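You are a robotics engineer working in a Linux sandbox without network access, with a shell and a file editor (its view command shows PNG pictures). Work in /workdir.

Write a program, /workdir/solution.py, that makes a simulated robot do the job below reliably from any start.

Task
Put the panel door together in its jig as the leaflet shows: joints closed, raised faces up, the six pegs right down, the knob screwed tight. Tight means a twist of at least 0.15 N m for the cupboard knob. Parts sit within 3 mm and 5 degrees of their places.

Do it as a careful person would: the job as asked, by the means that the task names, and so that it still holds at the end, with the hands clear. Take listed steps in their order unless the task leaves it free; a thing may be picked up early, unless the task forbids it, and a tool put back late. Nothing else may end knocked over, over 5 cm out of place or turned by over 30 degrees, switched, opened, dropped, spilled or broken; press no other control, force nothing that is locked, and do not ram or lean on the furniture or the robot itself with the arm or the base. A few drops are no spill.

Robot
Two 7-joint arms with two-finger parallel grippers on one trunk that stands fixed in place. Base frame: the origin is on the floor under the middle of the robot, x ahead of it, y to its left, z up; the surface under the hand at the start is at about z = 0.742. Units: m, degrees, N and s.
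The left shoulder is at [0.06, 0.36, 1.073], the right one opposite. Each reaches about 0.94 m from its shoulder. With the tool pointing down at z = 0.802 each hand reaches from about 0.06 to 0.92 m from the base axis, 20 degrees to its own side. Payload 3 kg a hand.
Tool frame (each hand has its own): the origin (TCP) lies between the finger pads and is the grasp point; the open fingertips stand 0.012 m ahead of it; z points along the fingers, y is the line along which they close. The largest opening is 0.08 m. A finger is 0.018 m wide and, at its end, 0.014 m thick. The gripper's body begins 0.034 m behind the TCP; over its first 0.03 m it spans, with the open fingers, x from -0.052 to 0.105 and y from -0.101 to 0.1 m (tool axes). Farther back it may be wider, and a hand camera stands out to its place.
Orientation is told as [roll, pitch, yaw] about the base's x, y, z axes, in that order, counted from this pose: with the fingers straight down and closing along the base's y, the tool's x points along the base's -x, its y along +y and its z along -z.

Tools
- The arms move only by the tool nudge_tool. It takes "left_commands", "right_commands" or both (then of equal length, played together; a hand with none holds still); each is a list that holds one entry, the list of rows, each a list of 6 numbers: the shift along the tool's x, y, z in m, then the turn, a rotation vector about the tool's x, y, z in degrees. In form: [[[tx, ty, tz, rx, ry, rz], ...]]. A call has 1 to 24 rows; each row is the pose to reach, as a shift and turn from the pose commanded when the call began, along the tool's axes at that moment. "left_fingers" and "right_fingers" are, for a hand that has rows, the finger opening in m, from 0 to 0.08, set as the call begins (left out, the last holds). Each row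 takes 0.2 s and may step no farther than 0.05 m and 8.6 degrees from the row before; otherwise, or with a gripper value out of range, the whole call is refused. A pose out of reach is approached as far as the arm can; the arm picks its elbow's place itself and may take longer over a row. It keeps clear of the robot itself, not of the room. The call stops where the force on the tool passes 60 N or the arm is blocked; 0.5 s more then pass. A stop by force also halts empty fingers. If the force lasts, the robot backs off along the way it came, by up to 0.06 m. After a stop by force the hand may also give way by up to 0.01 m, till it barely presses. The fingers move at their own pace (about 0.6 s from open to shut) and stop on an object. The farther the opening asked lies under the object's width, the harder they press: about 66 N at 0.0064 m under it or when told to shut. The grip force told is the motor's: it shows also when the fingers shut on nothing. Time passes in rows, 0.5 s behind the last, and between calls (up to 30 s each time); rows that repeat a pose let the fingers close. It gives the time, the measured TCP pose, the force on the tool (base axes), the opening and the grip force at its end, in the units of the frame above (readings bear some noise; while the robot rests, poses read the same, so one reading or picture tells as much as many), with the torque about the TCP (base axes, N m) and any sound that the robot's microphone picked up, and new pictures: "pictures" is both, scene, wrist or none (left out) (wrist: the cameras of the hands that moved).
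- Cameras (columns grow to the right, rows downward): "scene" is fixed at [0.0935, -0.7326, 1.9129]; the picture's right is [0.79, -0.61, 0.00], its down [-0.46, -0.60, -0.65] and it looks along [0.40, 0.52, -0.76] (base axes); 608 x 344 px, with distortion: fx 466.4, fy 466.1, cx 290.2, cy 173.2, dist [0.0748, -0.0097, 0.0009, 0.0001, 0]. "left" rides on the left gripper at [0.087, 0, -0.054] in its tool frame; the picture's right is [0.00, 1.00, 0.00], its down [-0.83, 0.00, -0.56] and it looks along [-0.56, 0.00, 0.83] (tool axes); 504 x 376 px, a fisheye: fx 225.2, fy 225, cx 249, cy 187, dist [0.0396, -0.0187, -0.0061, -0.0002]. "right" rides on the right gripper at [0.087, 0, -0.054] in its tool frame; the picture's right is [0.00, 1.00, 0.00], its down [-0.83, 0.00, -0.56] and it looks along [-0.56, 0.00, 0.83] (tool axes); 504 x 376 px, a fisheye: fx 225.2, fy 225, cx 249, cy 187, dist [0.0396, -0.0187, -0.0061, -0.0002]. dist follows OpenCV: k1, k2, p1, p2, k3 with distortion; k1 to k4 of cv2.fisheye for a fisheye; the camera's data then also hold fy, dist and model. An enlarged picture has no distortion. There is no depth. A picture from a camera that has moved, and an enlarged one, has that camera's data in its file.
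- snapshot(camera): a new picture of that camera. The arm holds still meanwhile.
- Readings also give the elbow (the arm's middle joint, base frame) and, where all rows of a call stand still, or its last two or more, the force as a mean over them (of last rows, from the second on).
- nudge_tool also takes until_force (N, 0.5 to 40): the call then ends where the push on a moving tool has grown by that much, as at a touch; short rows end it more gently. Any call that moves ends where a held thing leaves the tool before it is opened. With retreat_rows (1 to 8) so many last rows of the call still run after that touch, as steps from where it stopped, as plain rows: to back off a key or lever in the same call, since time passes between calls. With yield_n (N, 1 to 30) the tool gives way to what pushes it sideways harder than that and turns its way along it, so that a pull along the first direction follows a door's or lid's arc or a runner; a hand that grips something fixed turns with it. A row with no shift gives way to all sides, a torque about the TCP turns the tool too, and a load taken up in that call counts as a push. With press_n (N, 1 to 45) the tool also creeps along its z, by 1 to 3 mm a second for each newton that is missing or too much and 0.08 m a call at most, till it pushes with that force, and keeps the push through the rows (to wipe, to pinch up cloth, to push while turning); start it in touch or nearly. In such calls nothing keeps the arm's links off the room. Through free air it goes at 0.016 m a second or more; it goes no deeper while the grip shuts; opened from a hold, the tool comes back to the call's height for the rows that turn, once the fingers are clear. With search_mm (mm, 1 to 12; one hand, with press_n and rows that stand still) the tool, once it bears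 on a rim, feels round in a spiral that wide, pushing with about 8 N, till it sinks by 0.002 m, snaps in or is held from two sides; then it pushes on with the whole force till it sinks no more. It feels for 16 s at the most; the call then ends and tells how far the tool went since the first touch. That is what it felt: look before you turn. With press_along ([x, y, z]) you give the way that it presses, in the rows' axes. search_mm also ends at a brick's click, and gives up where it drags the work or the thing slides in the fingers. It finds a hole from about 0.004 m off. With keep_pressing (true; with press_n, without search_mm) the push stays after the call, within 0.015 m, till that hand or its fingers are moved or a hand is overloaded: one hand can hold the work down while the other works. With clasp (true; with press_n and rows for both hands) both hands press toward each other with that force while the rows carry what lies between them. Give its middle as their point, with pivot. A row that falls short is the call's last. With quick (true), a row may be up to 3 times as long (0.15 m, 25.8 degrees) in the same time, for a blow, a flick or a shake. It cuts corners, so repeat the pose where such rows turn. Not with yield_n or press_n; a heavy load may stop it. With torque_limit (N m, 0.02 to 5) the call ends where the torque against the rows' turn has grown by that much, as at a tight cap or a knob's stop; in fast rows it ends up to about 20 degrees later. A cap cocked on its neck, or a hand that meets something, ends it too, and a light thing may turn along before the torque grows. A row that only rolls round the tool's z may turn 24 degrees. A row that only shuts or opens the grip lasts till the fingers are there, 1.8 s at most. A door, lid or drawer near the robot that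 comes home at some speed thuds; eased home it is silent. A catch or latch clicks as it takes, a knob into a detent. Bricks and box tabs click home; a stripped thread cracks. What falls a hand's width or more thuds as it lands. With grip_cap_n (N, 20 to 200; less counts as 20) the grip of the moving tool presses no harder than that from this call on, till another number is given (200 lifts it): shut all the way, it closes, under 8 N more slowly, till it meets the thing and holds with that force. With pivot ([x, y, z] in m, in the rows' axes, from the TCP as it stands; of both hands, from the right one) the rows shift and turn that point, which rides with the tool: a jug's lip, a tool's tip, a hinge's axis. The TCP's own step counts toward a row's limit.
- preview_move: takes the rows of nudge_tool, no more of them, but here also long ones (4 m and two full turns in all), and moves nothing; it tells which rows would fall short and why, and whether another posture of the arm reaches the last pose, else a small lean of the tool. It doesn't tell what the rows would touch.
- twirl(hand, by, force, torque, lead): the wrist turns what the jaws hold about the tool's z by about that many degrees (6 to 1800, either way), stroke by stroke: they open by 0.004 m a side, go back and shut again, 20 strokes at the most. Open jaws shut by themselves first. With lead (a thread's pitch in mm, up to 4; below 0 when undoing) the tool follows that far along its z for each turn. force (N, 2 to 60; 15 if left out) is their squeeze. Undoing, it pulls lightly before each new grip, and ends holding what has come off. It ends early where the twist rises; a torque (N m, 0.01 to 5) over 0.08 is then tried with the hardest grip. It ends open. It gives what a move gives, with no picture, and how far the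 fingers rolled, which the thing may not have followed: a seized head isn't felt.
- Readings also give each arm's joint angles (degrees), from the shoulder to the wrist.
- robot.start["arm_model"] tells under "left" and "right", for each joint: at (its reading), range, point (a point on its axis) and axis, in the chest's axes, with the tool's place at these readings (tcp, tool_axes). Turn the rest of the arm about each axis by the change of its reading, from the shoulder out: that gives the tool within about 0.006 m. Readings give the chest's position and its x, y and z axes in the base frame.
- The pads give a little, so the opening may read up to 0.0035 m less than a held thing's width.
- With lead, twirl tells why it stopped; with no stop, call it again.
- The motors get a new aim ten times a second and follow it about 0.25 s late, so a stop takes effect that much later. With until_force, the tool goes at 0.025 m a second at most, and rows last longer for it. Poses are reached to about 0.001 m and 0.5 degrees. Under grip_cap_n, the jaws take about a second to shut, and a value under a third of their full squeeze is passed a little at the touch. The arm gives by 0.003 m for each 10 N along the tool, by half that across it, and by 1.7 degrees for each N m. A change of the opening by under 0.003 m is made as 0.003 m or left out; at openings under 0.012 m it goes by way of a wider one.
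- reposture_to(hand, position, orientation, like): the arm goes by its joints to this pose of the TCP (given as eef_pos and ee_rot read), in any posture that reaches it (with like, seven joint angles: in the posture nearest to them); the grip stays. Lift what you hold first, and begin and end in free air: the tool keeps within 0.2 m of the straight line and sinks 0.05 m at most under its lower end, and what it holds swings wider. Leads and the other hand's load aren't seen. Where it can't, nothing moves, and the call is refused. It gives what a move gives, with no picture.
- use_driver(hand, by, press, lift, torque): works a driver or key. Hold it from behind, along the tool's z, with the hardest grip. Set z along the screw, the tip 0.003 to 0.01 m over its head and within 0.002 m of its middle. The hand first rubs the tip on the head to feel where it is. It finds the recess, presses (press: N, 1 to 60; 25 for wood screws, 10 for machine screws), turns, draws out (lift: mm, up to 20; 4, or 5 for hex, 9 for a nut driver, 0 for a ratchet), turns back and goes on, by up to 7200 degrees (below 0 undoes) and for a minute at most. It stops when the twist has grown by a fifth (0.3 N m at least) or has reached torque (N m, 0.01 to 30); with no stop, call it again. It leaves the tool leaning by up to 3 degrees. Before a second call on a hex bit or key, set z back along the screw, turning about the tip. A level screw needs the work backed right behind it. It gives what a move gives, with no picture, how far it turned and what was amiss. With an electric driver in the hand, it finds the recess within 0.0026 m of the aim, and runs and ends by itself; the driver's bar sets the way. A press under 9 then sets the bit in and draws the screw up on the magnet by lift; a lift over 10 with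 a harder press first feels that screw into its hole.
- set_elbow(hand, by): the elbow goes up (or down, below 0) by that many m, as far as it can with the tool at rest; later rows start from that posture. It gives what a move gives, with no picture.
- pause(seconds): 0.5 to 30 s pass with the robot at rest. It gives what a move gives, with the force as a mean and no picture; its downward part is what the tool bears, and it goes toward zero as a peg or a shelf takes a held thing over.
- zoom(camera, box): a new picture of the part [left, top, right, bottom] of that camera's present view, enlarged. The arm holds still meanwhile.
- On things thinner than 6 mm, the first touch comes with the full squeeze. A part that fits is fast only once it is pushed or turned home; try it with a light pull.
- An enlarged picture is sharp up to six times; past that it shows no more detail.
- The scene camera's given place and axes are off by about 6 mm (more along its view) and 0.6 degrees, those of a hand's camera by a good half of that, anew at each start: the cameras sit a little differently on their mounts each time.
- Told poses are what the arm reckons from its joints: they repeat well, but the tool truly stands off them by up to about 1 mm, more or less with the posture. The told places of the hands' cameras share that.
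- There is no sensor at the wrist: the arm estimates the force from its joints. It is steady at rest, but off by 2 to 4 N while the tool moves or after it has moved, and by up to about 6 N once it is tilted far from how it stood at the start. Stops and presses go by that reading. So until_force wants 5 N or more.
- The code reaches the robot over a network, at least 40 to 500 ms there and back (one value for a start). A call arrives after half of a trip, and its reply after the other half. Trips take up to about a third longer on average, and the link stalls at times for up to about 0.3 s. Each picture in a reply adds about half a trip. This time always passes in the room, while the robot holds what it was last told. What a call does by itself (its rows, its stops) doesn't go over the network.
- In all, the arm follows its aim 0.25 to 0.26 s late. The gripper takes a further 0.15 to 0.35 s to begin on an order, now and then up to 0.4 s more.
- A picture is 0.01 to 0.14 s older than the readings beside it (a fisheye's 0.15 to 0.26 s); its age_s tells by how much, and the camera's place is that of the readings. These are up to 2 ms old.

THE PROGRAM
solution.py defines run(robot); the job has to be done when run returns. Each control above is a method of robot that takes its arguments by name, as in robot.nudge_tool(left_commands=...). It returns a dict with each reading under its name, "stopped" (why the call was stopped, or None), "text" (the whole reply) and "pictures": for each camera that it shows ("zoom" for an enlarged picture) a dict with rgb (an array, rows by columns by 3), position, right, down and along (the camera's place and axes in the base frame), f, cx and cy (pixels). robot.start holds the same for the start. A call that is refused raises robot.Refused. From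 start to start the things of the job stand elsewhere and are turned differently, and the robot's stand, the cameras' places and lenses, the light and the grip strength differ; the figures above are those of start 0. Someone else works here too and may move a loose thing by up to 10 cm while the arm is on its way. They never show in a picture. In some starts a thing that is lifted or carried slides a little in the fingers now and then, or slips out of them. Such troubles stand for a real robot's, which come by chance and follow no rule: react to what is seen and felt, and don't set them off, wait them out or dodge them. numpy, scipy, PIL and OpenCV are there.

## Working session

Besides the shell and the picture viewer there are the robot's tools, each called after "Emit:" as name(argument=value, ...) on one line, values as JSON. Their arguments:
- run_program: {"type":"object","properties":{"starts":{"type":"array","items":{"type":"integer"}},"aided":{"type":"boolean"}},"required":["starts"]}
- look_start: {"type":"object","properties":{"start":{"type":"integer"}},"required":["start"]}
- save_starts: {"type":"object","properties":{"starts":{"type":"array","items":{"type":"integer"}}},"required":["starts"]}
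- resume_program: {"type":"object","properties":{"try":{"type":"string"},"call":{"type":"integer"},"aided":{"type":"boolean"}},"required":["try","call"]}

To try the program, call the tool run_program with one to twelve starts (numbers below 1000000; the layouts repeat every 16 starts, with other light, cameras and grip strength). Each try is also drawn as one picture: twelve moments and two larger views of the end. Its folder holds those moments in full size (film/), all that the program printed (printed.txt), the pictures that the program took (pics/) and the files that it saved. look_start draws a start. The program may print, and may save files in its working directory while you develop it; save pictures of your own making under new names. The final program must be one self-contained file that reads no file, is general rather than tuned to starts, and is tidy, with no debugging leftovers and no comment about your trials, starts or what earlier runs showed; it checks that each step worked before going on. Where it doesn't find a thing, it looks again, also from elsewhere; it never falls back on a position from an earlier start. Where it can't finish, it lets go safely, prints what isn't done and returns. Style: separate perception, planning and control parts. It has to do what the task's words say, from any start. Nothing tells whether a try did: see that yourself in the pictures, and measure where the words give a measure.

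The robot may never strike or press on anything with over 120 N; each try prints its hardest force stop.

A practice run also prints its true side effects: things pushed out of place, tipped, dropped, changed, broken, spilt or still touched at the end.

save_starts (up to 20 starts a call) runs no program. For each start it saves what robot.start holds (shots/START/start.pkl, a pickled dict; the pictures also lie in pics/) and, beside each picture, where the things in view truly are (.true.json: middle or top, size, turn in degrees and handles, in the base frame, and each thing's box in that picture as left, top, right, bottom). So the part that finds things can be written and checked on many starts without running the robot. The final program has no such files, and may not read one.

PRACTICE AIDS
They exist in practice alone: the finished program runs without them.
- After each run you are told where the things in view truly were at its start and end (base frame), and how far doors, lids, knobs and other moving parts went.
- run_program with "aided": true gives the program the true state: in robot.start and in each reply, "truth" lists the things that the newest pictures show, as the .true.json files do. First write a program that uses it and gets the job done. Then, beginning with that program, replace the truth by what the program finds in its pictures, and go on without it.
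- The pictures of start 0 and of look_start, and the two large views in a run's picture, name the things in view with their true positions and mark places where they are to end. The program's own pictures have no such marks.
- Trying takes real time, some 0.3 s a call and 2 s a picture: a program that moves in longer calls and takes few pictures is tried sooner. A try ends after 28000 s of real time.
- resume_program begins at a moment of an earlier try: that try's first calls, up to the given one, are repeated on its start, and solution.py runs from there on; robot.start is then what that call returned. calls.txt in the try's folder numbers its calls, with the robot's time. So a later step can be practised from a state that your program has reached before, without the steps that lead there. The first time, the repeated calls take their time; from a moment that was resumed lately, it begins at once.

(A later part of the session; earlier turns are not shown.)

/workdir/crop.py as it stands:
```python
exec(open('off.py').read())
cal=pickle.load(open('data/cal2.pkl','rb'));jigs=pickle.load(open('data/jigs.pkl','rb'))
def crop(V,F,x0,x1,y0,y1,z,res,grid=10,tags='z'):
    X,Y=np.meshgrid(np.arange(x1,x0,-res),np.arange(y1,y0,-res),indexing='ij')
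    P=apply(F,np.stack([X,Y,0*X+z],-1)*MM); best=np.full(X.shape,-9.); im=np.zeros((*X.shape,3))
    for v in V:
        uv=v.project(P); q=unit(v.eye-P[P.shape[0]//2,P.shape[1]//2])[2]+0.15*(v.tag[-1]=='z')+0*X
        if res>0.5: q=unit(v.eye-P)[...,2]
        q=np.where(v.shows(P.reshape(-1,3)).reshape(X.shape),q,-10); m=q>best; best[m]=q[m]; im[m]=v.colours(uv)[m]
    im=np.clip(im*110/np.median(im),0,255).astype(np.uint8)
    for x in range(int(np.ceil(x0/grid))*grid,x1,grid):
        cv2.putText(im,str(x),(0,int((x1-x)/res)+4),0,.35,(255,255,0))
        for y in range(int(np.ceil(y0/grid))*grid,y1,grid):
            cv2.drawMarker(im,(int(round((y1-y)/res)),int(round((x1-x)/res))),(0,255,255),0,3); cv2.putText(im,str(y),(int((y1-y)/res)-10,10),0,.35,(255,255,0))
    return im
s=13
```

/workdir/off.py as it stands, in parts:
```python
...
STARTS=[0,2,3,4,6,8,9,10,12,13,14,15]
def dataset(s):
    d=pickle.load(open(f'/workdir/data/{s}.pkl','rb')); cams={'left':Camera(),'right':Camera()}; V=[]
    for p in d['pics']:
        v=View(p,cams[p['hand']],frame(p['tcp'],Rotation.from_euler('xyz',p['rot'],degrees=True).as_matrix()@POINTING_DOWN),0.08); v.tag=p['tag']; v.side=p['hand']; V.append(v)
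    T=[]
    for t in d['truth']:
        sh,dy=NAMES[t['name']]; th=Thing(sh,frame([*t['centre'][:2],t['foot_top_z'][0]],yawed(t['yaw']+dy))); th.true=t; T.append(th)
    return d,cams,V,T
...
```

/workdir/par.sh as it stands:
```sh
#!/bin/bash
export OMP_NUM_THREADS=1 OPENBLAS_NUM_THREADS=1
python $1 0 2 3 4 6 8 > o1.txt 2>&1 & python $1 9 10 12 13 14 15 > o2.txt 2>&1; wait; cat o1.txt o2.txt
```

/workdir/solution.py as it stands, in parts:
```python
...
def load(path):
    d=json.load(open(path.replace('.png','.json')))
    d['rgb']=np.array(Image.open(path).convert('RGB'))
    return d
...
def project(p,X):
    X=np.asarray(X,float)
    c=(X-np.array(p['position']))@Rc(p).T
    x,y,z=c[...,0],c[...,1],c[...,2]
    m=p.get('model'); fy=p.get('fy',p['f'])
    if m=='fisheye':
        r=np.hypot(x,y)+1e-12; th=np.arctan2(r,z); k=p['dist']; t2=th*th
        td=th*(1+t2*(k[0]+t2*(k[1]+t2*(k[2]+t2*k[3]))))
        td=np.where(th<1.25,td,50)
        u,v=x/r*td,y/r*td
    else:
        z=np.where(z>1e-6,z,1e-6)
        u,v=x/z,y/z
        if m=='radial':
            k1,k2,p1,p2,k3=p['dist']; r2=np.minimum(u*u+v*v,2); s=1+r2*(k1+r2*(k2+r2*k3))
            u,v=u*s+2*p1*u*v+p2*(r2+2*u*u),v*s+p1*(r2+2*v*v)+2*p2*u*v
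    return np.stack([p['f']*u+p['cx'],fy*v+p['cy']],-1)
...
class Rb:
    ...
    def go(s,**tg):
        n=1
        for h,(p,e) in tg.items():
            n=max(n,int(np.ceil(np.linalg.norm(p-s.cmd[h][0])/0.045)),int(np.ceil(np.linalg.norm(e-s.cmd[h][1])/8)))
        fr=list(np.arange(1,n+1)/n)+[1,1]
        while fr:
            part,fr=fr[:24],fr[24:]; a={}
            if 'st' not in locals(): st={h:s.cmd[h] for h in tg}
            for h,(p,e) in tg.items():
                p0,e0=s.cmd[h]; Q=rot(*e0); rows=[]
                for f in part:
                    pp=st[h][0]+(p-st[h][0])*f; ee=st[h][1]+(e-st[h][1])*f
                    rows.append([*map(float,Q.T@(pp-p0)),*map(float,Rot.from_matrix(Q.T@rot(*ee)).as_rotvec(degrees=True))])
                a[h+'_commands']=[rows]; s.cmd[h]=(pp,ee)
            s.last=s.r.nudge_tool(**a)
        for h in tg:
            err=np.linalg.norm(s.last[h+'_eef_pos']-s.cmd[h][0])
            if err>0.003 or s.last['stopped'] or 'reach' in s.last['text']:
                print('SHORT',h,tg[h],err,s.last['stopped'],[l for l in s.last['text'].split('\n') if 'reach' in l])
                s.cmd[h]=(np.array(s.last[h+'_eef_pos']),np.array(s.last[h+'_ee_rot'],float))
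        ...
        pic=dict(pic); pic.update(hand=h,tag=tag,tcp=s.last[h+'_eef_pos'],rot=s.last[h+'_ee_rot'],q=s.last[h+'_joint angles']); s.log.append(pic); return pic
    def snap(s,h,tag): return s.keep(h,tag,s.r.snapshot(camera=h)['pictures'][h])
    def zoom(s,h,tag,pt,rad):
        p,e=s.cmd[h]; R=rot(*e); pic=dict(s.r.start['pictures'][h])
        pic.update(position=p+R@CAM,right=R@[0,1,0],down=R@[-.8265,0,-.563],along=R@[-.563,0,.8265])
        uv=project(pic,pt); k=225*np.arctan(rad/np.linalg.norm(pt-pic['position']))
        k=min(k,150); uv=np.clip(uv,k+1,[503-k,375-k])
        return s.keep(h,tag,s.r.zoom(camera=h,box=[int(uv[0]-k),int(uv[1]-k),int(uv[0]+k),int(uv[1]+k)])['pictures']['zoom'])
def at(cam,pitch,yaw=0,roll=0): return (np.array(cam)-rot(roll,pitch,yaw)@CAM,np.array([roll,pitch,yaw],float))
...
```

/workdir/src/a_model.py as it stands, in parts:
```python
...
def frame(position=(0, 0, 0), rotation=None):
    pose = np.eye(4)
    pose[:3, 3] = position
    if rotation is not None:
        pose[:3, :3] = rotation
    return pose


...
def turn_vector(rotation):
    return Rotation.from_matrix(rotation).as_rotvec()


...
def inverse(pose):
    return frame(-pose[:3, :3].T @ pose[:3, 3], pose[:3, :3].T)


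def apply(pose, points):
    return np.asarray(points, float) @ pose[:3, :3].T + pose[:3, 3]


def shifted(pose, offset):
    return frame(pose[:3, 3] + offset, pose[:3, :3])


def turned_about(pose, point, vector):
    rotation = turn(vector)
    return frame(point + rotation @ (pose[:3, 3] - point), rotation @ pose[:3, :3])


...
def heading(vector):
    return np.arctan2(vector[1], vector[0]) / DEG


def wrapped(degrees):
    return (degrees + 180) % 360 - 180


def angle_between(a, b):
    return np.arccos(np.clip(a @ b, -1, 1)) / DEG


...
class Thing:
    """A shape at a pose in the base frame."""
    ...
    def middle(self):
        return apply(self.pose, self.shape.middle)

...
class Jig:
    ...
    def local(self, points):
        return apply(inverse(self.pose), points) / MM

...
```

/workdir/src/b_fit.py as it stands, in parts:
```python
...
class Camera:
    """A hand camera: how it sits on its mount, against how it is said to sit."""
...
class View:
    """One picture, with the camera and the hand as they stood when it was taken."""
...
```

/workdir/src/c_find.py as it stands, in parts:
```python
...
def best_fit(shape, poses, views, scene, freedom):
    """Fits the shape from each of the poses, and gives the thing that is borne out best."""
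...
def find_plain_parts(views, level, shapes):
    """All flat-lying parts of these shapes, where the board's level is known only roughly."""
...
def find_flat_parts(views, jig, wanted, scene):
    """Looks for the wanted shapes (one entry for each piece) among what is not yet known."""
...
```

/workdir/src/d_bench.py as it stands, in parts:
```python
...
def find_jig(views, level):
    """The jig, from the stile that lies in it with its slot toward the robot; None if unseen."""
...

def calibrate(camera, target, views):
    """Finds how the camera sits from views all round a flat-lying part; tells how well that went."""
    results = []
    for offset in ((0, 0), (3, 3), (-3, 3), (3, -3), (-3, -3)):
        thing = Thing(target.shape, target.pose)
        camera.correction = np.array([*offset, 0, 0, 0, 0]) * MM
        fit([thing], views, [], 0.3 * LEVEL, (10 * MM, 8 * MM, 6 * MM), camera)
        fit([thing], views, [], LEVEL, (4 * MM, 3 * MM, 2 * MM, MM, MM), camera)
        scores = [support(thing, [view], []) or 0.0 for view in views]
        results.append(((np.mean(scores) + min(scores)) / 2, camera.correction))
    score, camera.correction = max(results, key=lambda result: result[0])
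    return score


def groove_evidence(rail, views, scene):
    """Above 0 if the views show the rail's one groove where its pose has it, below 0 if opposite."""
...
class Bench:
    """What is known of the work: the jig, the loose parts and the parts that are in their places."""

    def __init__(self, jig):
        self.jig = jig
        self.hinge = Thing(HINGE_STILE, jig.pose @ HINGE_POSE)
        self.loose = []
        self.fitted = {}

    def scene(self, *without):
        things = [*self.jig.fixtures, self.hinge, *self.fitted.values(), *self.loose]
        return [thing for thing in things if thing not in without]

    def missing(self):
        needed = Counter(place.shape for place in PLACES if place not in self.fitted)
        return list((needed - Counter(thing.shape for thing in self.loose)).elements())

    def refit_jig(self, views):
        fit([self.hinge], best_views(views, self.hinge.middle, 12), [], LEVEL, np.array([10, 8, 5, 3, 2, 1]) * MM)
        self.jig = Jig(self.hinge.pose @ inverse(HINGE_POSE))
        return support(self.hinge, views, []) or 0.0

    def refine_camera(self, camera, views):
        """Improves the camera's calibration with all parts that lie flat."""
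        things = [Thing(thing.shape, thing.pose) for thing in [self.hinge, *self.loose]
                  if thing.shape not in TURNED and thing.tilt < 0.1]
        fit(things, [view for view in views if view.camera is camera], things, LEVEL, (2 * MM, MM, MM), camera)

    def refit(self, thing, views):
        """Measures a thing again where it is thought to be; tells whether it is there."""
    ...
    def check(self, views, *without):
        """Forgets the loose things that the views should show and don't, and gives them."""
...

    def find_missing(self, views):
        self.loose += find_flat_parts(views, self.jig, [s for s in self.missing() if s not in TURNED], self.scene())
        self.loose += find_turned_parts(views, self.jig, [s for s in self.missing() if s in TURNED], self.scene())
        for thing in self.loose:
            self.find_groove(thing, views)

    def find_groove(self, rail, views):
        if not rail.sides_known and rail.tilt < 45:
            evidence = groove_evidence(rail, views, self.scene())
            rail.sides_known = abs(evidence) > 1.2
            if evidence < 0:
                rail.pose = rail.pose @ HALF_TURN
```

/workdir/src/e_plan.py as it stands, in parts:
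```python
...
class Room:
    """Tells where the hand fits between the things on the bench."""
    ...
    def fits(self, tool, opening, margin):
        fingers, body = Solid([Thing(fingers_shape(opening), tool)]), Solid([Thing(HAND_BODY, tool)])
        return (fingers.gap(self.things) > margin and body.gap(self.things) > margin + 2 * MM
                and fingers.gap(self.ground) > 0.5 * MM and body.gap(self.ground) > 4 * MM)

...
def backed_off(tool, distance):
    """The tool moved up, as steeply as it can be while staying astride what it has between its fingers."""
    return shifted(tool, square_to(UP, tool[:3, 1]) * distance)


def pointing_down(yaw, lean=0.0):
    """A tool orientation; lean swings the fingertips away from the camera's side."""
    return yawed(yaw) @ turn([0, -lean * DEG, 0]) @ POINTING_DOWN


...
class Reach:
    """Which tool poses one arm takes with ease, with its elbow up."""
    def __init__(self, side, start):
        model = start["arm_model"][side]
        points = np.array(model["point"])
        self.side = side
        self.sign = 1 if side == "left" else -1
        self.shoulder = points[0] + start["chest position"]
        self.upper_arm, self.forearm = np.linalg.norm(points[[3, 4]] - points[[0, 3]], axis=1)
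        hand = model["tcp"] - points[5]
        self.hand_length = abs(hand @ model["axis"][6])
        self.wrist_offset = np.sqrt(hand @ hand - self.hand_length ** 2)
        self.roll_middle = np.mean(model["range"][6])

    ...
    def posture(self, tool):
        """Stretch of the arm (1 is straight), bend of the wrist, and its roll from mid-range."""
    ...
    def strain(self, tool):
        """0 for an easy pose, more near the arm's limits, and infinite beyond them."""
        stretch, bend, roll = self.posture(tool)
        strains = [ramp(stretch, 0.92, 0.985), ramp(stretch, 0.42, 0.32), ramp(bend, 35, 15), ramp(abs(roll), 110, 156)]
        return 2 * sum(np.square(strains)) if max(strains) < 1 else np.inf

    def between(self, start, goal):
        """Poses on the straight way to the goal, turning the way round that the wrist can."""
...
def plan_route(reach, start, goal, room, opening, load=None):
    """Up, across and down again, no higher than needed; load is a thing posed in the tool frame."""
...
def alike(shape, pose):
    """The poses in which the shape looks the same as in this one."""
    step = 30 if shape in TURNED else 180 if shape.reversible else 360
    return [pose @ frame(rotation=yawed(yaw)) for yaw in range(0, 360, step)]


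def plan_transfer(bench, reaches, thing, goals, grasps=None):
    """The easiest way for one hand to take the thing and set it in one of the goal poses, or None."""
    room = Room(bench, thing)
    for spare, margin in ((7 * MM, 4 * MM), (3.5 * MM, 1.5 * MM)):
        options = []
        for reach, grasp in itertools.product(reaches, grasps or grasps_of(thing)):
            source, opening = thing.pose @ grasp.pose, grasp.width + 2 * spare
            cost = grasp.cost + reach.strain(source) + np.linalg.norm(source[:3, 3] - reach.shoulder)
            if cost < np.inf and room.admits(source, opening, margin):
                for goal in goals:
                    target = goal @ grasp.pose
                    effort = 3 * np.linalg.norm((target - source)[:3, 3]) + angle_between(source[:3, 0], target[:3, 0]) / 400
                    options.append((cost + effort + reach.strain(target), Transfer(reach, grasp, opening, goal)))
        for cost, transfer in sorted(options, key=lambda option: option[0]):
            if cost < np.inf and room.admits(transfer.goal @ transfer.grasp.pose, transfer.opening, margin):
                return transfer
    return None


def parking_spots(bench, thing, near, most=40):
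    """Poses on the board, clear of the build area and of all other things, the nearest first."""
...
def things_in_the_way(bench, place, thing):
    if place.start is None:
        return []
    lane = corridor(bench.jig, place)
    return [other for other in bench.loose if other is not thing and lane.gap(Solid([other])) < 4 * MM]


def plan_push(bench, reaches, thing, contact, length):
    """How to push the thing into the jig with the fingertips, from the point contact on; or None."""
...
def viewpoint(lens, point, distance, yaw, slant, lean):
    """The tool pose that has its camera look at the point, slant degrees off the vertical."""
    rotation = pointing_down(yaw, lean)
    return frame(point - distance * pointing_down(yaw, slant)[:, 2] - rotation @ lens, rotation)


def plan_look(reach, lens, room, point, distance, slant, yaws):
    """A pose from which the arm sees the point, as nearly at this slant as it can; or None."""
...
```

```bash
cd /workdir && cat >> src/d_bench.py <<'E'
def refit_in_hand(thing, tool, views, scene):
    """Measures how a held thing has slid or swung between the finger pads."""
    freedom = np.kron(np.eye(2), tool[:3, :3]) * [3 * MM, 0.2 * MM, 3 * MM, 0.2 * DEG, 5 * DEG, 0.2 * DEG]
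    starts = [turned_about(thing.pose, tool[:3, 3], tool[:3, 1] * swung * DEG) for swung in (0, -8, 8)]
    return best_fit(thing.shape, starts, views, scene, freedom)


E
cat > src/f_control.py <<'E'
# ======================================================================================
# Control
# ======================================================================================

TOUCH = 9.0


class Setback(Exception):
    """A step did not go as planned; it is worth looking again and having another go."""


class Unfinished(Exception):
    """The job cannot be carried on."""


class Arm:
    """One arm with its gripper and its camera."""

    def __init__(self, robot, side):
        self.robot, self.side = robot, side
        self.reading = robot.start
        self.reach = Reach(side, robot.start)
        self.camera = Camera()
        self.lens = apply(inverse(self.pose), robot.start["pictures"][side]["position"])
        self.load = None

    def read(self, name):
        return np.array(self.reading[f"{self.side}_{name}"])

    @property
    def pose(self):
        return frame(self.read("eef_pos"), Rotation.from_euler("xyz", self.read("ee_rot") * DEG).as_matrix() @ POINTING_DOWN)

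    @property
    def opening(self):
        return float(self.read("gripper_width"))

    def short_of(self, goal):
        return np.linalg.norm((goal - self.pose)[:3, 3])

    def nudge(self, poses, opening=None, **options):
        """One call through these poses; tells whether it was stopped."""
        steps = [inverse(self.pose) @ pose for pose in poses]
        options[f"{self.side}_commands"] = [[np.r_[step[:3, 3], turn_vector(step[:3, :3]) / DEG].tolist() for step in steps]]
        if opening is not None:
            options[f"{self.side}_fingers"] = float(np.clip(opening, 0, WIDEST_OPENING))
        self.reading = self.robot.nudge_tool(**options)
        return bool(self.reading["stopped"])

    def follow(self, poses, opening=None):
        """Moves through free air."""
        for first in range(0, len(poses), 24):
            if self.nudge(poses[first:first + 24], opening) or self.short_of(poses[first:first + 24][-1]) > 9 * MM:
                raise Setback(f"the {self.side} arm did not get where it should: {self.reading['stopped'] or 'out of reach'}")

    def glide(self, goal, opening=None):
        self.follow(self.reach.between(self.pose, goal), opening)

    def settle(self, goal):
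        """Goes to a nearby pose as exactly as the arm can."""
        for _ in range(3):
            askew = np.linalg.norm(turn_vector(self.pose[:3, :3].T @ goal[:3, :3]))
            if self.short_of(goal) > 0.4 * MM or askew > 0.3 * DEG:
                self.glide(goal)

    def feel(self, goal, force=TOUCH):
        """Creeps toward the goal; tells whether it met that force on the way."""
        return self.nudge(self.reach.between(self.pose, goal), until_force=force)

    def step(self, offset):
        self.nudge(self.reach.between(self.pose, shifted(self.pose, offset)))

    def set_fingers(self, opening):
        self.nudge([self.pose] * 2, opening)

    def search_down(self, force, width):
        """Presses down and feels round for a hole."""
        self.nudge([self.pose] * 2, press_n=force, search_mm=width, press_along=(-self.pose[2, :3]).tolist())

    def look(self, point, radius):
        """The whole picture of the hand's camera, and an enlarged one of the ball round the point."""
        wide = View(self.robot.snapshot(camera=self.side)["pictures"][self.side], self.camera, self.pose, self.opening)
        half = np.clip(wide.focal[0] * np.arctan(radius / np.linalg.norm(point - wide.eye)), 35, 150)
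        centre = np.clip(wide.project(point), half + 1, wide.size - half - 1)
        picture = self.robot.zoom(camera=self.side, box=[int(edge) for edge in (*centre - half, *centre + half)])
        return [wide, View(picture["pictures"]["zoom"], self.camera, self.pose, self.opening)]


class Hands:
    """Both arms, one at work while the other waits at its side."""

    def __init__(self, robot):
        self.arms = [Arm(robot, side) for side in ("left", "right")]
        self.bench = None

    @property
    def arm(self):
        """The arm that moved last."""
        return self.arms[0]

    @property
    def reaches(self):
        return [arm.reach for arm in self.arms]

    @property
    def room(self):
        return self.bench and Room(self.bench)

    def travel(self, arm, goal, opening=None):
        widest = max(arm.opening, opening or 0.0)
        arm.follow(plan_route(arm.reach, arm.pose, goal, self.room, widest, arm.load) + [goal], opening)

    def rest(self, arm):
        aside = frame(arm.reach.shoulder + [0.36, 0.26 * arm.reach.sign, -0.02], pointing_down(10 * arm.reach.sign))
        if arm.short_of(aside) > 0.03:
            self.travel(arm, aside)

    def go(self, reach, goal, opening=None):
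        """Brings the arm of this reach to the goal, and gives that arm."""
        self.arms.sort(key=lambda arm: arm.reach is not reach)
        self.rest(self.arms[1])
        self.travel(self.arm, goal, opening)
        return self.arm

    def look_at(self, point, distance, radius, slant=8, arms=None, yaws=None):
        """Views of the point by the first of the arms that can get one; none if neither can."""
        for arm in arms or self.arms:
            headings = yaws or [arm.reach.bearing(point) * share for share in (0.4, 1)]
            pose = plan_look(arm.reach, arm.lens, self.room, point, distance, slant, headings)
            if pose is not None:
                return self.go(arm.reach, pose, WIDEST_OPENING).look(point, radius)
        return []

    def nearest_first(self, point):
        return sorted(self.arms, key=lambda arm: np.linalg.norm(point - arm.reach.shoulder))


E
cat > src/g_job.py <<'E'
# ======================================================================================
# The job
# ======================================================================================

ROUGH_BOARD_LEVEL = 0.754
ORBIT = ((-70, 32, 0), (0, 48, 18), (0, 8, -17), (70, 32, 0), (140, 32, 0))


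class Scout:
    """Moves the cameras about to find the jig and the parts."""

    def __init__(self, hands):
        self.hands = hands

    def take_stock(self):
        hands = self.hands
        bench = hands.bench = Bench(self.seek_jig())
        orbits = [view for arm in list(hands.arms) for view in self.calibrate(arm)]
        views = self.survey()
        if bench.refit_jig(views) < LIKELY:
            raise Setback("the hinge stile cannot be made out")
        bench.loose = find_flat_parts(views, bench.jig, [s for s in bench.missing() if s not in TURNED], bench.scene())
        for arm in hands.arms:
            bench.refine_camera(arm.camera, views + orbits)
        bench.refit_jig(views)
        bench.loose = []
        bench.find_missing(views)
        return bench

    def seek_jig(self):
        for x, y in itertools.product((0.75, 0.6, 0.85), (0.1, 0.3, -0.1, -0.3)):
            point = np.array([x, y, ROUGH_BOARD_LEVEL])
            jig = find_jig(self.hands.look_at(point, 0.36, 0.25, 20, self.hands.nearest_first(point)), ROUGH_BOARD_LEVEL)
            if jig:
                return jig
        raise Unfinished("the jig with the hinge stile is nowhere to be seen")

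    def orbit(self, arm, thing):
        bearing, room = arm.reach.bearing(thing.middle), self.hands.room
        poses = [viewpoint(arm.lens, thing.middle, 0.2, bearing - arm.reach.sign * yaw, slant, lean) for yaw, slant, lean in ORBIT]
        return [pose for pose in poses if arm.reach.strain(pose) < 3 and room.fits(pose, WIDEST_OPENING, 20 * MM)]

    def calibrate(self, arm):
        """Calibrates the arm's camera on a part that lies flat on the board, and gives the views."""
        jig = self.hands.bench.jig
        for y in (280, 100, 380, 200, 0):
            views = self.hands.look_at(jig.at(-150, y * arm.reach.sign)[:3, 3], 0.3, 0.2, arms=[arm])
            parts = [part for part in find_plain_parts(views, jig.level, RAILS + PANELS + MUNTINS)
                     if jig.board.distance(part.cloud).max() < 40 * MM and len(self.orbit(arm, part)) == len(ORBIT)]
            if parts:
                target = max(parts, key=lambda part: part.score + part.shape.radius - 0.3 * abs(part.middle[1] - arm.pose[1, 3]))
                views = [self.hands.go(arm.reach, pose).look(target.middle, 0.1) for pose in self.orbit(arm, target)]
                if calibrate(arm.camera, target, [enlarged for _, enlarged in views]) > SURE:
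                    return sum(views, [])
                arm.camera.correction = np.zeros(6)
        raise Setback(f"the {arm.side} camera cannot be calibrated")

    def survey(self, shift=0):
        """Views of the whole board and its surroundings."""
        views = []
        for arm in list(self.hands.arms):
            stations = [(-215, 80), (-215, 260), (-215, 440), (-15, 440), (-15, 260), (-15, 80)]
            for x, y in stations:
                point = self.hands.bench.jig.at(x + shift, (y + shift) * arm.reach.sign)[:3, 3]
                views += self.hands.look_at(point, 0.27, 0.15, arms=[arm])
        return views

    def look_round(self, point):
        jig, views = self.hands.bench.jig, []
        point = np.array([*point[:2], jig.level])
        for x, y in ((-60, 70), (50, 50), (50, -50), (-60, -70)):
            station = point + (x * jig.inward + y * jig.leftward) * MM
            views += self.hands.look_at(station, 0.24, 0.14, arms=self.hands.nearest_first(point))
        return views

    def find_again(self, points):
        """Looks for the missing parts round these points, and then all over the board."""
        bench = self.hands.bench
        searches = [(self.look_round, point) for point in points] + [(self.survey, shift) for shift in (30, -30)]
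        for search, where in searches:
            if bench.missing():
                views = search(where)
                bench.check(views)
                bench.find_missing(views)

    def find_groove(self, rail):
        for side in (90, -90, 60, -60, 120, -120):
            if not rail.sides_known:
                views = self.hands.look_at(rail.middle, 0.2, 0.09, 45, yaws=[heading(rail.pose[:3, 0]) + side])
                if views:
                    self.confirm(rail, views)
                    self.hands.bench.find_groove(rail, views)
        if not rail.sides_known:
            raise Setback("the groove of an end rail cannot be made out")

    def confirm(self, thing, views):
        """Makes sure that the thing and all else in the views lie where they are thought to."""
        bench = self.hands.bench
        gone = bench.check(views, thing)
        if not bench.refit(thing, views):
            bench.loose.remove(thing)
            gone.append(thing)
        if gone:
            self.find_again([lost.middle for lost in gone])
            raise Setback(f"the {gone[-1].shape.name} was not where it had been")


class Fitter:
    """Puts the door together, one place at a time, going by what is known of the bench."""

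    def __init__(self, hands, scout):
        self.hands, self.scout, self.bench = hands, scout, hands.bench
        self.jig = self.bench.jig

    # ---------------------------------------------------------------- choosing the next step

    def advance(self, places):
        """Does the next thing that brings one of these places nearer to being filled."""
        pairs = [(place, thing) for place in places for thing in self.bench.loose if thing.shape is place.shape]
        if not pairs:
            self.scout.find_again([])
            raise Setback(f"no {places[0].shape.name} was in sight")
        place, thing = min(pairs, key=lambda pair: self.effort(*pair))
        in_the_way = things_in_the_way(self.bench, place, thing)
        if in_the_way:
            self.park(in_the_way[0])
        elif thing.tilt > 45:
            self.park(thing)
        elif not thing.sides_known:
            self.scout.find_groove(thing)
        elif place.shape is PEG:
            self.drive_peg(thing, place)
        elif place.shape is KNOB:
            self.screw_knob(thing, place)
        elif self.lined_up(thing, place):
            self.push_home(thing, place)
        else:
            self.line_up(thing, place)

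    def effort(self, place, thing):
        distance = np.linalg.norm(thing.middle - self.jig.at(place.start or place.x, place.y)[:3, 3])
        return len(things_in_the_way(self.bench, place, thing)) + distance

    def lane(self, place):
        """The y at which a flat part has to be slid in, going by the parts that take it."""
        if place.shape in RAILS:
            return self.jig.local(apply(self.bench.hinge.pose, [0, place.y * MM, 0]))[1]
        rails = [rail for rail in RAIL_PLACES if place.shape is KNOB_STILE or abs(rail.y - place.y) < 90]
        return place.y + np.mean([self.rail_end(self.bench.fitted[rail]) - rail.y for rail in rails])

    def rail_end(self, rail):
        ends = self.jig.local(apply(rail.pose, np.array([[-70, 0, 0], [70, 0, 0]]) * MM))
        return ends[ends[:, 0].argmin(), 1]

    def offset(self, thing, place):
        """How far a flat part is from its place along and across its lane, and how far it is turned."""
        x, y, _ = self.jig.local(thing.pose[:3, 3])
        yaw = heading(thing.pose[:3, 0]) - heading(self.jig.inward) - place.yaw
        return x - place.x, y - self.lane(place), wrapped(2 * yaw) / 2 if thing.shape.reversible else wrapped(yaw)

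    def lined_up(self, thing, place):
        along, across, yaw = self.offset(thing, place)
        return along > place.start - place.x - 6 and abs(across) < 1.2 and abs(yaw) < 1.5 and thing.tilt < 1

    # ---------------------------------------------------------------- taking and setting down

    def take(self, thing, goals):
        """Picks the thing up in a hold that suits one of the goals; gives that transfer."""
        transfer = plan_transfer(self.bench, self.hands.reaches, thing, goals)
        if transfer is None:
            raise Setback(f"the {thing.shape.name} cannot be got at")
        hover = shifted(thing.pose @ transfer.grasp.pose, UP * HOVER)
        arm = self.hands.go(transfer.reach, hover, transfer.opening)
        self.scout.confirm(thing, arm.look(thing.middle, thing.shape.radius + 15 * MM))
        tool = thing.pose @ transfer.grasp.pose
        arm.settle(backed_off(tool, 45 * MM if thing.shape is not PEG else 25 * MM))
        if arm.feel(tool) and arm.short_of(tool) > 3 * MM:
            raise Setback(f"the fingers met something on the way down to the {thing.shape.name}")
        arm.set_fingers(0.0)
        if not -4.5 * MM < arm.opening - transfer.grasp.width < 2.5 * MM:
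            raise Setback(f"the fingers did not close on the {thing.shape.name}")
        self.bench.loose.remove(thing)
        arm.load = Thing(thing.shape, inverse(transfer.grasp.pose))
        arm.step(UP * 25 * MM)
        return transfer

    def bring(self, transfer, height):
        """Carries the load to this height over its goal and looks how it hangs; gives the views."""
        arm = self.hands.go(transfer.reach, shifted(transfer.goal @ transfer.grasp.pose, UP * height))
        held = Thing(arm.load.shape, arm.pose @ arm.load.pose)
        views = arm.look(held.middle - UP * 10 * MM, held.shape.radius + 25 * MM)
        seen = refit_in_hand(held, arm.pose, views, self.bench.scene())
        if seen.score > LIKELY:
            arm.load.pose = inverse(arm.pose) @ seen.pose
        return views

    def let_go(self, thing, pose, opening):
        arm = self.hands.arm
        arm.set_fingers(opening)
        arm.load, thing.pose = None, pose
        self.bench.loose.append(thing)
        arm.step(UP * 50 * MM)

    def move(self, thing, goals):
        transfer = self.take(thing, goals)
        self.bring(transfer, 27 * MM)
        arm = self.hands.arm
        tool = transfer.goal @ inverse(arm.load.pose)
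        arm.settle(shifted(tool, UP * 22 * MM))
        if arm.feel(shifted(tool, -UP * MM)) and arm.short_of(tool) > 5 * MM:
            raise Setback(f"the {thing.shape.name} met something as it was set down")
        self.let_go(thing, transfer.goal, transfer.opening)

    def park(self, thing):
        self.move(thing, parking_spots(self.bench, thing, thing.middle))

    # ---------------------------------------------------------------- the flat parts

    def inspect(self, thing, place):
        point = self.jig.at((place.start + place.x) / 2 - (0 if place.shape in RAILS else 25), place.y)[:3, 3]
        wide = place.shape is KNOB_STILE
        views = self.hands.look_at(point, 0.26 if wide else 0.2, 0.17 if wide else 0.11, 15)
        for neighbour in [self.bench.hinge, *self.bench.fitted.values()]:
            self.bench.refit(neighbour, views)
        self.scout.confirm(thing, views)

    def line_up(self, thing, place):
        self.move(thing, alike(thing.shape, self.jig.at(place.start, self.lane(place), yaw=place.yaw)))
        self.inspect(thing, place)

    def push_home(self, thing, place):
        along, _, _ = self.offset(thing, place)
        contact = thing.pose[:3, 3] - self.jig.inward * thing.shape.size[0] / 2
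        push = plan_push(self.bench, self.hands.reaches, thing, contact, -along * MM)
        if push is None:
            raise Setback(f"there is no room to push the {thing.shape.name}")
        behind = shifted(push.start, -self.jig.inward * 4 * MM)
        arm = self.hands.go(push.reach, shifted(behind, UP * 45 * MM), push.opening)
        arm.settle(shifted(behind, UP * 25 * MM))
        if arm.feel(behind):
            raise Setback(f"the fingers met something behind the {thing.shape.name}")
        arm.feel(shifted(push.start, self.jig.inward * (8 - along) * MM), 18)
        travelled = (arm.pose - push.start)[:3, 3] @ self.jig.inward
        arm.step(-self.jig.inward * 6 * MM)
        arm.step(UP * 50 * MM)
        thing.pose = shifted(thing.pose, self.jig.inward * min(travelled, -along * MM))
        self.inspect(thing, place)
        along, across, yaw = self.offset(thing, place)
        if abs(along) > 1.5 or abs(across) > 2 or abs(yaw) > 2:
            raise Setback(f"the {thing.shape.name} did not go home")
        self.record(thing, place)

    def record(self, thing, place):
        self.bench.loose.remove(thing)
        self.bench.fitted[place] = thing

    # ---------------------------------------------------------------- the pegs and the knob

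    def seat_of(self, place):
        """The stile that takes this peg or knob, and the place as it lies on that stile."""
        if place.x > 0:
            return self.bench.hinge, self.bench.hinge.pose @ inverse(HINGE_POSE) @ frame(np.array(place[1:4]) * MM)
        stile = self.bench.fitted[STILE_PLACE]
        return stile, stile.pose @ frame(np.array([place.x - STILE_PLACE.x, place.y, place.z]) * MM)

    def offer(self, thing, place, height):
        """Holds the thing this high over its place; gives the tool's pose for it, and the opening."""
        stile, seat = self.seat_of(place)
        transfer = self.take(thing, alike(thing.shape, seat))
        views = self.bring(transfer, height + 15 * MM)
        arm = self.hands.arm
        self.bench.loose.append(Thing(thing.shape, arm.pose @ arm.load.pose))
        self.bench.refit(stile, views)
        self.bench.loose.pop()
        tool = frame(self.seat_of(place)[1][:3, 3], transfer.goal[:3, :3]) @ inverse(arm.load.pose)
        arm.settle(shifted(tool, UP * height))
        return tool, transfer.opening

    def drive_peg(self, peg, place):
        tool, opening = self.offer(peg, place, 23 * MM)
        arm = self.hands.arm
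        if arm.feel(shifted(tool, -UP * MM)) and arm.short_of(tool) > 15 * MM:
            arm.search_down(15, 4)
        self.let_go(peg, self.seat_of(place)[1], opening)
        self.record(peg, place)

    def screw_knob(self, knob, place):
        tool, opening = self.offer(knob, place, 13 * MM)
        arm = self.hands.arm
        arm.feel(tool)
        for _ in range(4):
            arm.reading = arm.robot.twirl(hand=arm.side, by=1080, force=15, torque=0.25, lead=1.5)
            print(arm.reading["text"])
        self.let_go(knob, self.seat_of(place)[1], opening)
        self.record(knob, place)


def run(robot):
    hands = Hands(robot)
    scout = Scout(hands)
    bench = scout.take_stock()
    fitter = Fitter(hands, scout)
    for step in LEAFLET_STEPS:
        while places := [place for place in step if place not in bench.fitted]:
            fitter.advance(places)
    hands.rest(hands.arm)
E
cat > dev.py <<'E'


# ---------------------------------------------------------------- development harness (not in the final program)
import pickle as _pk, time as _tm, traceback as _tb, os as _os
np.set_printoptions(precision=1, suppress=True, linewidth=200)
_SH = {x.name: x for x in (*STILES, *RAILS, *PANELS, *MUNTINS, *TURNED)}
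_G = dict(n=0, t=0.0, hands=None, log=None)
def L(*a):
    if _G['log'] is None: _G['log'] = open('log.txt', 'w')
    print(f"[{_G['n']} {_G['t']:.0f}s]", *a, file=_G['log'], flush=True)
class _Stop(BaseException): pass
class _Rob:
    def __init__(s, r): s._r = r; s.start = dict(r.start); s.Refused = r.Refused
    def __getattr__(s, k):
        f = getattr(s._r, k)
        def g(**kw):
            _G['n'] += 1
            try: out = f(**kw)
            except s.Refused as e: L('REFUSED', k, e); raise
            _G['t'] = out.get('time_s', _G['t'])
            if k in ('snapshot', 'zoom'):
                arm = [a for a in _G['hands'].arms if a.side == kw['camera']][0]
                p = dict(list(out['pictures'].values())[0]); p['rgb'] = cv2.imencode('.jpg', np.asarray(p['rgb'])[..., ::-1], [cv2.IMWRITE_JPEG_QUALITY, 97, cv2.IMWRITE_JPEG_SAMPLING_FACTOR, 0x111111])[1]
                with open('views.pkl', 'ab') as fh: _pk.dump((_G['n'], arm.side, p, arm.pose, arm.opening, arm.camera.correction), fh)
            else:
                notes = [l for l in out['text'].split('\n') if l and not l.startswith(('left_', 'right_', 'time_s', 'chest', 'truth'))]
                side = kw.get('hand') or ('left' if 'left_commands' in kw else 'right')
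                if out['stopped'] or k != 'nudge_tool' or 'press_n' in kw or 'reach' in out['text'] or 'sound' in out['text'] or VERBOSE:
                    L('   ', k, side, {a: b for a, b in kw.items() if 'commands' not in a and a != 'press_along'}, 'F', np.array(out.get(side + '_wrist_force', 0)), ' | '.join(notes)[:420])
            if _G['t'] > MAX_T: raise _Stop()
            return out
        return g
def _where(t):
    j = _G['hands'].bench.jig
    return f"{t.shape.name}@{j.local(t.pose[:3, 3])} yaw {wrapped(heading(t.pose[:3, 0]) - heading(j.inward)):.1f} tilt {t.tilt:.0f} s{t.score:.2f}"
def _fmt(a):
    if isinstance(a, Thing): return _where(a)
    if isinstance(a, Place): return f"->({a.x},{a.y})"
    if isinstance(a, Arm): return a.side
    return ''
def _wrap(cls, name, before=None, after=None):
    f = getattr(cls, name) if cls else globals()[name]
    def g(*a, **k):
        if before: before(*a, **k)
        out = f(*a, **k)
        if after: after(out, *a, **k)
        return out
    if cls: setattr(cls, name, g)
    else: globals()[name] = g
def _save(fitter, places):
    b = fitter.bench; d = lambda t: (t.shape.name, t.pose, t.sides_known)
    st = dict(jig=b.jig.pose, hinge=b.hinge.pose, loose=[d(t) for t in b.loose], fitted={PLACES.index(p): d(t) for p, t in b.fitted.items()},
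              cams={a.side: (a.camera.correction, a.lens) for a in fitter.hands.arms}, order=[a.side for a in fitter.hands.arms], model=fitter.hands.arm.robot.start['arm_model'])
    with open('states.pkl', 'ab') as fh: _pk.dump((_G['n'], st), fh)
    if len(b.fitted) >= STOP_AFTER: raise _Stop()
_wrap(Fitter, 'advance', _save)
for _n in ('park', 'line_up', 'push_home', 'drive_peg', 'screw_knob', 'topple', 'withdraw', 'straighten', 'hand_over'):
    if hasattr(Fitter, _n): _wrap(Fitter, _n, lambda s, *a, _n=_n, **k: L(_n.upper(), *map(_fmt, a)))
_wrap(Scout, 'find_groove', lambda s, *a: L('GROOVE', *map(_fmt, a)))
_wrap(Scout, 'find_again', lambda s, *a: L('FIND AGAIN', [x.name for x in s.hands.bench.missing()]))
_wrap(Hands, '__init__', after=lambda o, s, r: _G.update(hands=s))
_wrap(None, 'calibrate', after=lambda o, c, t, v: L('calibrated', round(o, 2), c.correction[:3] / MM, (c.correction[3:] / DEG).round(2).tolist(), _where(t)))
_wrap(Bench, 'refine_camera', after=lambda o, s, c, v: L('refined', c.correction[:3] / MM, (c.correction[3:] / DEG).round(2).tolist()))
_wrap(Bench, 'refit_jig', after=lambda o, s, v: L('jig', round(o, 2), s.jig.pose[:3, 3] / MM, round(heading(s.jig.inward), 2)))
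_wrap(Bench, 'find_missing', lambda s, v: _G.update(old=list(s.loose)), lambda o, s, v: [L('   found', _where(t), '' if t.sides_known else 'groove?') for t in s.loose if t not in _G['old']])
_wrap(None, 'plan_transfer', after=lambda o, b, r, t, *a, **k: L('   plan', o and (o.reach.side, (o.grasp.pose[:3, 3] / MM).round().tolist(), 'lean', round(angle_between(o.grasp.pose[:3, 2], -UP) * -np.sign(o.grasp.pose[2, 0])), 'open', round(o.opening / MM), 'goal', b.jig.local(o.goal[:3, 3]).round(1).tolist())))
def _d(a, b, R): return f"{(R.T @ (a[:3, 3] - b[:3, 3])) / MM} {R.T @ turn_vector(a[:3, :3] @ b[:3, :3].T) / DEG}"
_wrap(None, 'refit_in_hand', after=lambda o, t, tool, *a: L('   in hand', _d(o.pose, t.pose, tool[:3, :3]), round(o.score, 2), 'width', round(_G['hands'].arm.opening / MM, 1)))
_wrap(Bench, 'refit', lambda s, t, *a, **k: _G.update(p=t.pose), lambda o, s, t, *a, **k: (t in s.loose or not o or np.abs(t.pose - _G['p'])[:3, 3].max() > 0.7 * MM) and L('   refit', _where(t), 'moved', _d(t.pose, _G['p'], s.jig.pose[:3, :3])))
_wrap(Arm, 'feel', after=lambda o, s, goal, *a, **k: L('   feel', o, 'left', (_G['hands'].bench.jig.pose[:3, :3].T @ (goal - s.pose)[:3, 3]) / MM, 'F', s.read('wrist_force')))
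_run = run
def run(robot):
    r = _Rob(robot); t0 = _tm.time()
    if RESUME:
        st = _pk.loads(RESUME)
        r.start['arm_model'] = st['model']
        r.start.update(robot.pause(seconds=0.5)); _G['n'] = RESUME_N + 1
        r.start['pictures'] = {h: {'position': np.zeros(3)} for h in ('left', 'right')}
        def stock(s):
            def mk(d):
                t = Thing(_SH[d[0]], d[1]); t.sides_known = d[2]; return t
            b = s.hands.bench = Bench(Jig(st['jig'])); b.hinge.pose = st['hinge']
            b.loose = [mk(d) for d in st['loose']]; b.fitted = {PLACES[i]: mk(d) for i, d in st['fitted'].items()}
            for a in s.hands.arms: a.camera.correction, a.lens = st['cams'][a.side]
            s.hands.arms.sort(key=lambda a: st['order'].index(a.side))
            return b
        Scout.take_stock = stock
    try: (EXPERIMENT or _run)(r)
    except _Stop: print('stopped early')
    except Exception: L(_tb.format_exc()); print(_tb.format_exc()[-300:])
    b = _G['hands'].bench
    print('fitted', b and len(b.fitted), 'calls', _G['n'], 'sim', round(_G['t']), 'real', round(_tm.time() - t0))
E
cat > build.py <<'E'
"""build.py final | build.py dev [stop=N] [maxt=S] [resume=RUN:CALL] [exp=file] [v=1]"""
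import sys,glob,pickle
src=''.join(open(f).read() for f in sorted(glob.glob('/workdir/src/*.py')))
def stream(f):
    with open(f,'rb') as fh:
        while True:
            try: yield pickle.load(fh)
            except EOFError: return
if sys.argv[1]=='dev':
    o=dict(a.split('=') for a in sys.argv[2:]); res=None; n=0
    if 'resume' in o:
        r,n=o['resume'].split(':'); n=int(n); S=dict(stream(glob.glob(f'/workdir/runs/{r}*/states.pkl')[0]))
        assert n in S,list(S); res=pickle.dumps(S[n])
    src+=f"\nSTOP_AFTER={o.get('stop',99)}\nMAX_T={o.get('maxt',4000)}\nVERBOSE={o.get('v',0)}\nRESUME={res!r}\nRESUME_N={n}\nEXPERIMENT=None\n"+open('/workdir/dev.py').read()
    if 'exp' in o: src+=open(o['exp']).read()
compile(src,'solution.py','exec'); open('/workdir/solution.py','w').write(src)
E
cat > t18.py <<'E'
exec(open('crop.py').read())
st=pickle.load(open('shots/0/start.pkl','rb')); RS=[Reach(h,st) for h in('left','right')]
print(vars(RS[0]))
for s in (list(map(int,sys.argv[1:])) or STARTS):
    d,cams,V,T=dataset(s)
    vs=[v for v in V if v.tag.startswith('survey')]
    j=find_jig(vs[8:10],0.754); print(s,'rough jig',j and (j.pose-jigs[s])[:3,3]/MM)
    for h in cams: cams[h].correction=cal[s,h]
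    b=Bench(j or Jig(jigs[s])); sc=b.refit_jig(vs); b.find_missing(vs); print('  ',round(sc,2),(b.jig.pose-jigs[s])[:3,3]/MM,[x.name for x in b.missing()],[(round(groove_evidence(t,vs,b.scene()),1),[round(wrapped(heading(t.pose[:3,0])-heading(u.pose[:3,0]))) for u in T if u.shape is END_RAIL and np.linalg.norm(u.middle-t.middle)<.02]) for t in b.loose if t.shape is END_RAIL])
    pickle.dump((b.jig.pose,[(t.shape.name,t.pose) for t in b.loose]),open(f'data/bench{s}.pkl','wb'))
E
python build.py dev stop=5 && ./par.sh t18.py
```

```text
{'side': 'left', 'sign': 1, 'shoulder': array([0.06, 0.36, 1.07]), 'upper_arm': np.float64(0.326544116468204), 'forearm': np.float64(0.39274364412425566), 'hand_length': np.float64(0.20693914), 'wrist_offset': np.float64(0.0879632442333751), 'roll_middle': np.float64(-45.0)}
0 rough jig [-2.48  2.68 -4.5 ]
   0.92 [-0.19 -0.31 -0.7 ] [] [(0.0, [180]), (0.0, [0])]
2 rough jig [-4.15 -1.67  2.89]
   0.88 [ 0.17 -0.52 -1.18] [] [(0.0, [-180]), (0.0, [2])]
3 rough jig None
   0.93 [ 0.04 -0.01 -0.67] [] [(0.0, [-180]), (np.float32(1.0), [0])]
4 rough jig [ 2.45  0.96 -7.65]
   0.86 [ 0.13 -0.16 -0.06] [] [(0.0, [-180]), (0.0, [1])]
6 rough jig [-1.55  6.2   2.6 ]
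   0.93 [-0.17 -0.07 -0.11] [] [(0.0, [0]), (0.0, [0])]
8 rough jig [-0.96  1.79 -6.56]
   0.92 [-0.2  -0.13 -0.2 ] [] [(0.0, [0]), (0.0, [0])]
{'side': 'left', 'sign': 1, 'shoulder': array([0.06, 0.36, 1.07]), 'upper_arm': np.float64(0.326544116468204), 'forearm': np.float64(0.39274364412425566), 'hand_length': np.float64(0.20693914), 'wrist_offset': np.float64(0.0879632442333751), 'roll_middle': np.float64(-45.0)}
9 rough jig [-7.63  1.44  2.17]
   0.85 [ 0.14  0.34 -0.12] [] [(0.0, [-179]), (0.0, [0])]
10 rough jig [-4.81 -1.04  6.77]
   0.75 [-0.51 -0.98 -1.18] [] [(0.0, [0]), (0.0, [180])]
12 rough jig None
   0.88 [0.12 0.34 0.11] [] [(0.0, [0]), (np.float32(1.0), [-1])]
13 rough jig [-8.88 -2.88  6.26]
   0.91 [ 0.15  0.01 -0.37] [] [(0.0, [0]), (np.float32(-2.0), [0])]
14 rough jig [ 0.14  0.58 -0.06]
   0.86 [-0.51  0.75  0.69] ['long muntin'] [(0.0, [0]), (0.0, [0])]
15 rough jig [ 0.1  -0.31 -4.26]
   0.79 [-0.36  0.79  0.34] [] [(0.0, [0]), (0.0, [0])]
```

```bash
cd /workdir && sed -i 's/abs(evidence) > 1.2/abs(evidence) > 0.7/' src/d_bench.py && python build.py dev stop=5
```

```text
(no output)
```

Emit:
run_program(starts=[0], aided=true)

```text
start 0: the program ran to its end; ended at 31 s after 13 calls; force stops 0; side effects: none; picture: runs/010_start0/film.png
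truly, at the start (base frame, m): knob stile middle [0.475, 0.079, 0.769], turned -91.0 degrees; end rail middle [0.653, 0.515, 0.764], turned 83.0 degrees; lock rail middle [0.577, 0.168, 0.764], turned -38.0 degrees; end rail middle [0.54, 0.334, 0.764], turned -116.0 degrees; short raised panel middle [0.718, -0.153, 0.763], turned -91.0 degrees; short raised panel middle [0.59, -0.12, 0.763], turned -47.0 degrees; short muntin middle [0.491, -0.264, 0.764], turned 150.0 degrees; long raised panel middle [0.753, -0.291, 0.763], turned 25.0 degrees; long raised panel middle [0.626, -0.285, 0.763], turned -91.0 degrees; long muntin middle [0.599, -0.021, 0.764], turned 167.0 degrees; drawbore peg middle [0.705, 0.421, 0.776], turned -91.0 degrees; drawbore peg middle [0.704, 0.379, 0.776], turned -91.0 degrees; drawbore peg middle [0.703, 0.302, 0.774], turned -112.0 degrees; drawbore peg middle [0.772, 0.495, 0.774], turned 20.0 degrees; drawbore peg middle [0.746, 0.378, 0.776], turned -91.0 degrees; drawbore peg middle [0.77, 0.32, 0.774], turned 125.0 degrees
truly, at the end (base frame, m): knob stile middle [0.475, 0.079, 0.769], turned -91.0 degrees; end rail middle [0.653, 0.515, 0.764], turned 83.0 degrees; lock rail middle [0.577, 0.168, 0.764], turned -38.0 degrees; end rail middle [0.54, 0.334, 0.764], turned -116.0 degrees; short raised panel middle [0.718, -0.153, 0.763], turned -91.0 degrees; short raised panel middle [0.59, -0.12, 0.763], turned -47.0 degrees; short muntin middle [0.491, -0.264, 0.764], turned 150.0 degrees; long raised panel middle [0.753, -0.291, 0.763], turned 25.0 degrees; long raised panel middle [0.626, -0.285, 0.763], turned -91.0 degrees; long muntin middle [0.599, -0.021, 0.764], turned 167.0 degrees; drawbore peg middle [0.703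, 0.302, 0.774], turned -112.0 degrees; drawbore peg middle [0.772, 0.495, 0.774], turned 20.0 degrees; drawbore peg middle [0.746, 0.378, 0.776], turned -91.0 degrees; drawbore peg middle [0.77, 0.32, 0.774], turned 125.0 degrees; cupboard knob middle [0.487, -0.118, 0.768], turned -112.0 degrees; green jig board middle [0.617, 0.077, 0.756], turned -91.0 degrees
g
    try: out = f(**kw)
               ~^^^^^^
           ~~~~~~~~~~~~^^
Refused: row 1 steps farther than a row can; nothing moved

fitted 0 calls 13 sim 30 real 16
```

```bash
cd /workdir && cat runs/010_start0/log.txt | cut -c1-500 | head -20; cut -c1-150 runs/010_start0/calls.txt; ls runs/010_start0
```

```text
[12 30s]     nudge_tool left {} F [-0.1 -1.1 -1. ] left hand out of reach, approached as far as the arm can: row 24 (row 24: joint 7 at its end (1 is at the shoulder); short by 0.002 m and 8.0 degrees) | left joints allow a turn about the tool's z of: [0.0, -330.0]
[13 30s] REFUSED nudge_tool row 1 steps farther than a row can; nothing moved
[13 30s] Traceback (most recent call last):
  File "solution.py", line 1760, in run
    try: (EXPERIMENT or _run)(r)
         ~~~~~~~~~~~~~~~~~~~~^^^
  File "solution.py", line 1660, in run
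    bench = scout.take_stock()
  File "solution.py", line 1377, in take_stock
    orbits = [view for arm in list(hands.arms) for view in self.calibrate(arm)]
                                                           ~~~~~~~~~~~~~~^^^^^
  File "solution.py", line 1411, in calibrate
    views = [self.hands.go(arm.reach, pose).look(target.middle, 0.1) for pose in self.orbit(arm, target)]
             ~~~~~~~~~~~~~^^^^^^^^^^^^^^^^^
  File "solution.py", line 1344, in go
    self.travel(self.arm, goal, opening)
    ~~~~~~~~~~~^^^^^^^^^^^^^^^^^^^^^^^^^
  File "solution.py", line 1333, in travel
    arm.follow(plan_route(arm.reach, arm.pose, goal, self.room, widest, arm.load) + [goal], opening)
    ~~~~~~~~~~^^^^^^^^^^^^^^^^^^^^^^^^^^^^^^^^^^^^^^^^^^^^^^^^^^^^^^^^^^^^^^^^^^^^^^^^^^^^^^^^^^^^^^
1 4.5 s nudge_tool
2 8.1 s nudge_tool
3 8.5 s snapshot
4 8.9 s zoom
5 12.3 s nudge_tool
6 12.5 s snapshot
7 12.9 s zoom
8 18.1 s nudge_tool
9 18.4 s snapshot
10 18.8 s zoom
11 24.5 s nudge_tool
12 30.4 s nudge_tool
calls.txt
film
film.png
log.txt
pics
printed.txt
solution.py
views.pkl
```

```bash
cd /workdir && cat > rv.py <<'E'
exec(open('/workdir/off.py').read())
SH={x.name:x for x in (*STILES,*RAILS,*PANELS,*MUNTINS,*TURNED)}
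def stream(f):
    with open(f,'rb') as fh:
        while True:
            try: yield pickle.load(fh)
            except EOFError: return
def rdir(r): return glob.glob(f'/workdir/runs/{r}*')[0]
def views(r,lo=0,hi=1e9):
    out={}
    for n,side,p,pose,op,corr in stream(rdir(r)+'/views.pkl'):
        if lo<=n<=hi:
            p['rgb']=cv2.imdecode(p['rgb'],1)[...,::-1]; c=Camera(); c.correction=corr; out[n]=View(p,c,pose,op); out[n].side=side
    return out
def states(r): return dict(stream(rdir(r)+'/states.pkl'))
def bench_at(r,n):
    S=states(r); st=S[max(k for k in S if k<=n)]
    def mk(d):
        t=Thing(SH[d[0]],d[1]); t.sides_known=d[2]; return t
    b=Bench(Jig(st['jig'])); b.hinge.pose=st['hinge']; b.loose=[mk(d) for d in st['loose']]; b.fitted={PLACES[i]:mk(d) for i,d in st['fitted'].items()}
    return b
ST=pickle.load(open('/workdir/shots/0/start.pkl','rb')); RS=[Reach(h,ST) for h in('left','right')]
E
python - <<'E'
exec(open('/workdir/rv.py').read())
for n,v in views('010').items(): print(n,v.hand.pose[:3,3],heading(-v.hand.pose[:3,0]),RS[0].posture(v.hand.pose))
E
wc -l src/*
```

```text
3 [0.71 0.1  1.04] -8.100000000000001 (np.float64(0.8956746568684065), np.float64(71.74225392227436), np.float64(58.18399869581481))
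4 [0.71 0.1  1.04] -8.100000000000001 (np.float64(0.8956746568684065), np.float64(71.74225392227436), np.float64(58.18399869581481))
6 [0.61 0.36 0.97] -0.39999999999999997 (np.float64(0.7407367950097595), np.float64(67.32620419042999), np.float64(44.45687071561409))
7 [0.61 0.36 0.97] -0.39999999999999997 (np.float64(0.7407367950097595), np.float64(67.32620419042999), np.float64(44.45687071561409))
9 [0.53 0.32 0.88] 67.40000000000002 (np.float64(0.537433416023054), np.float64(30.060711688482534), np.float64(117.60880793441856))
10 [0.53 0.32 0.88] 67.40000000000002 (np.float64(0.537433416023054), np.float64(30.060711688482534), np.float64(117.60880793441856))
  381 src/a_model.py
  179 src/b_fit.py
  272 src/c_find.py
  121 src/d_bench.py
  269 src/e_plan.py
  137 src/f_control.py
  306 src/g_job.py
 1665 total
```

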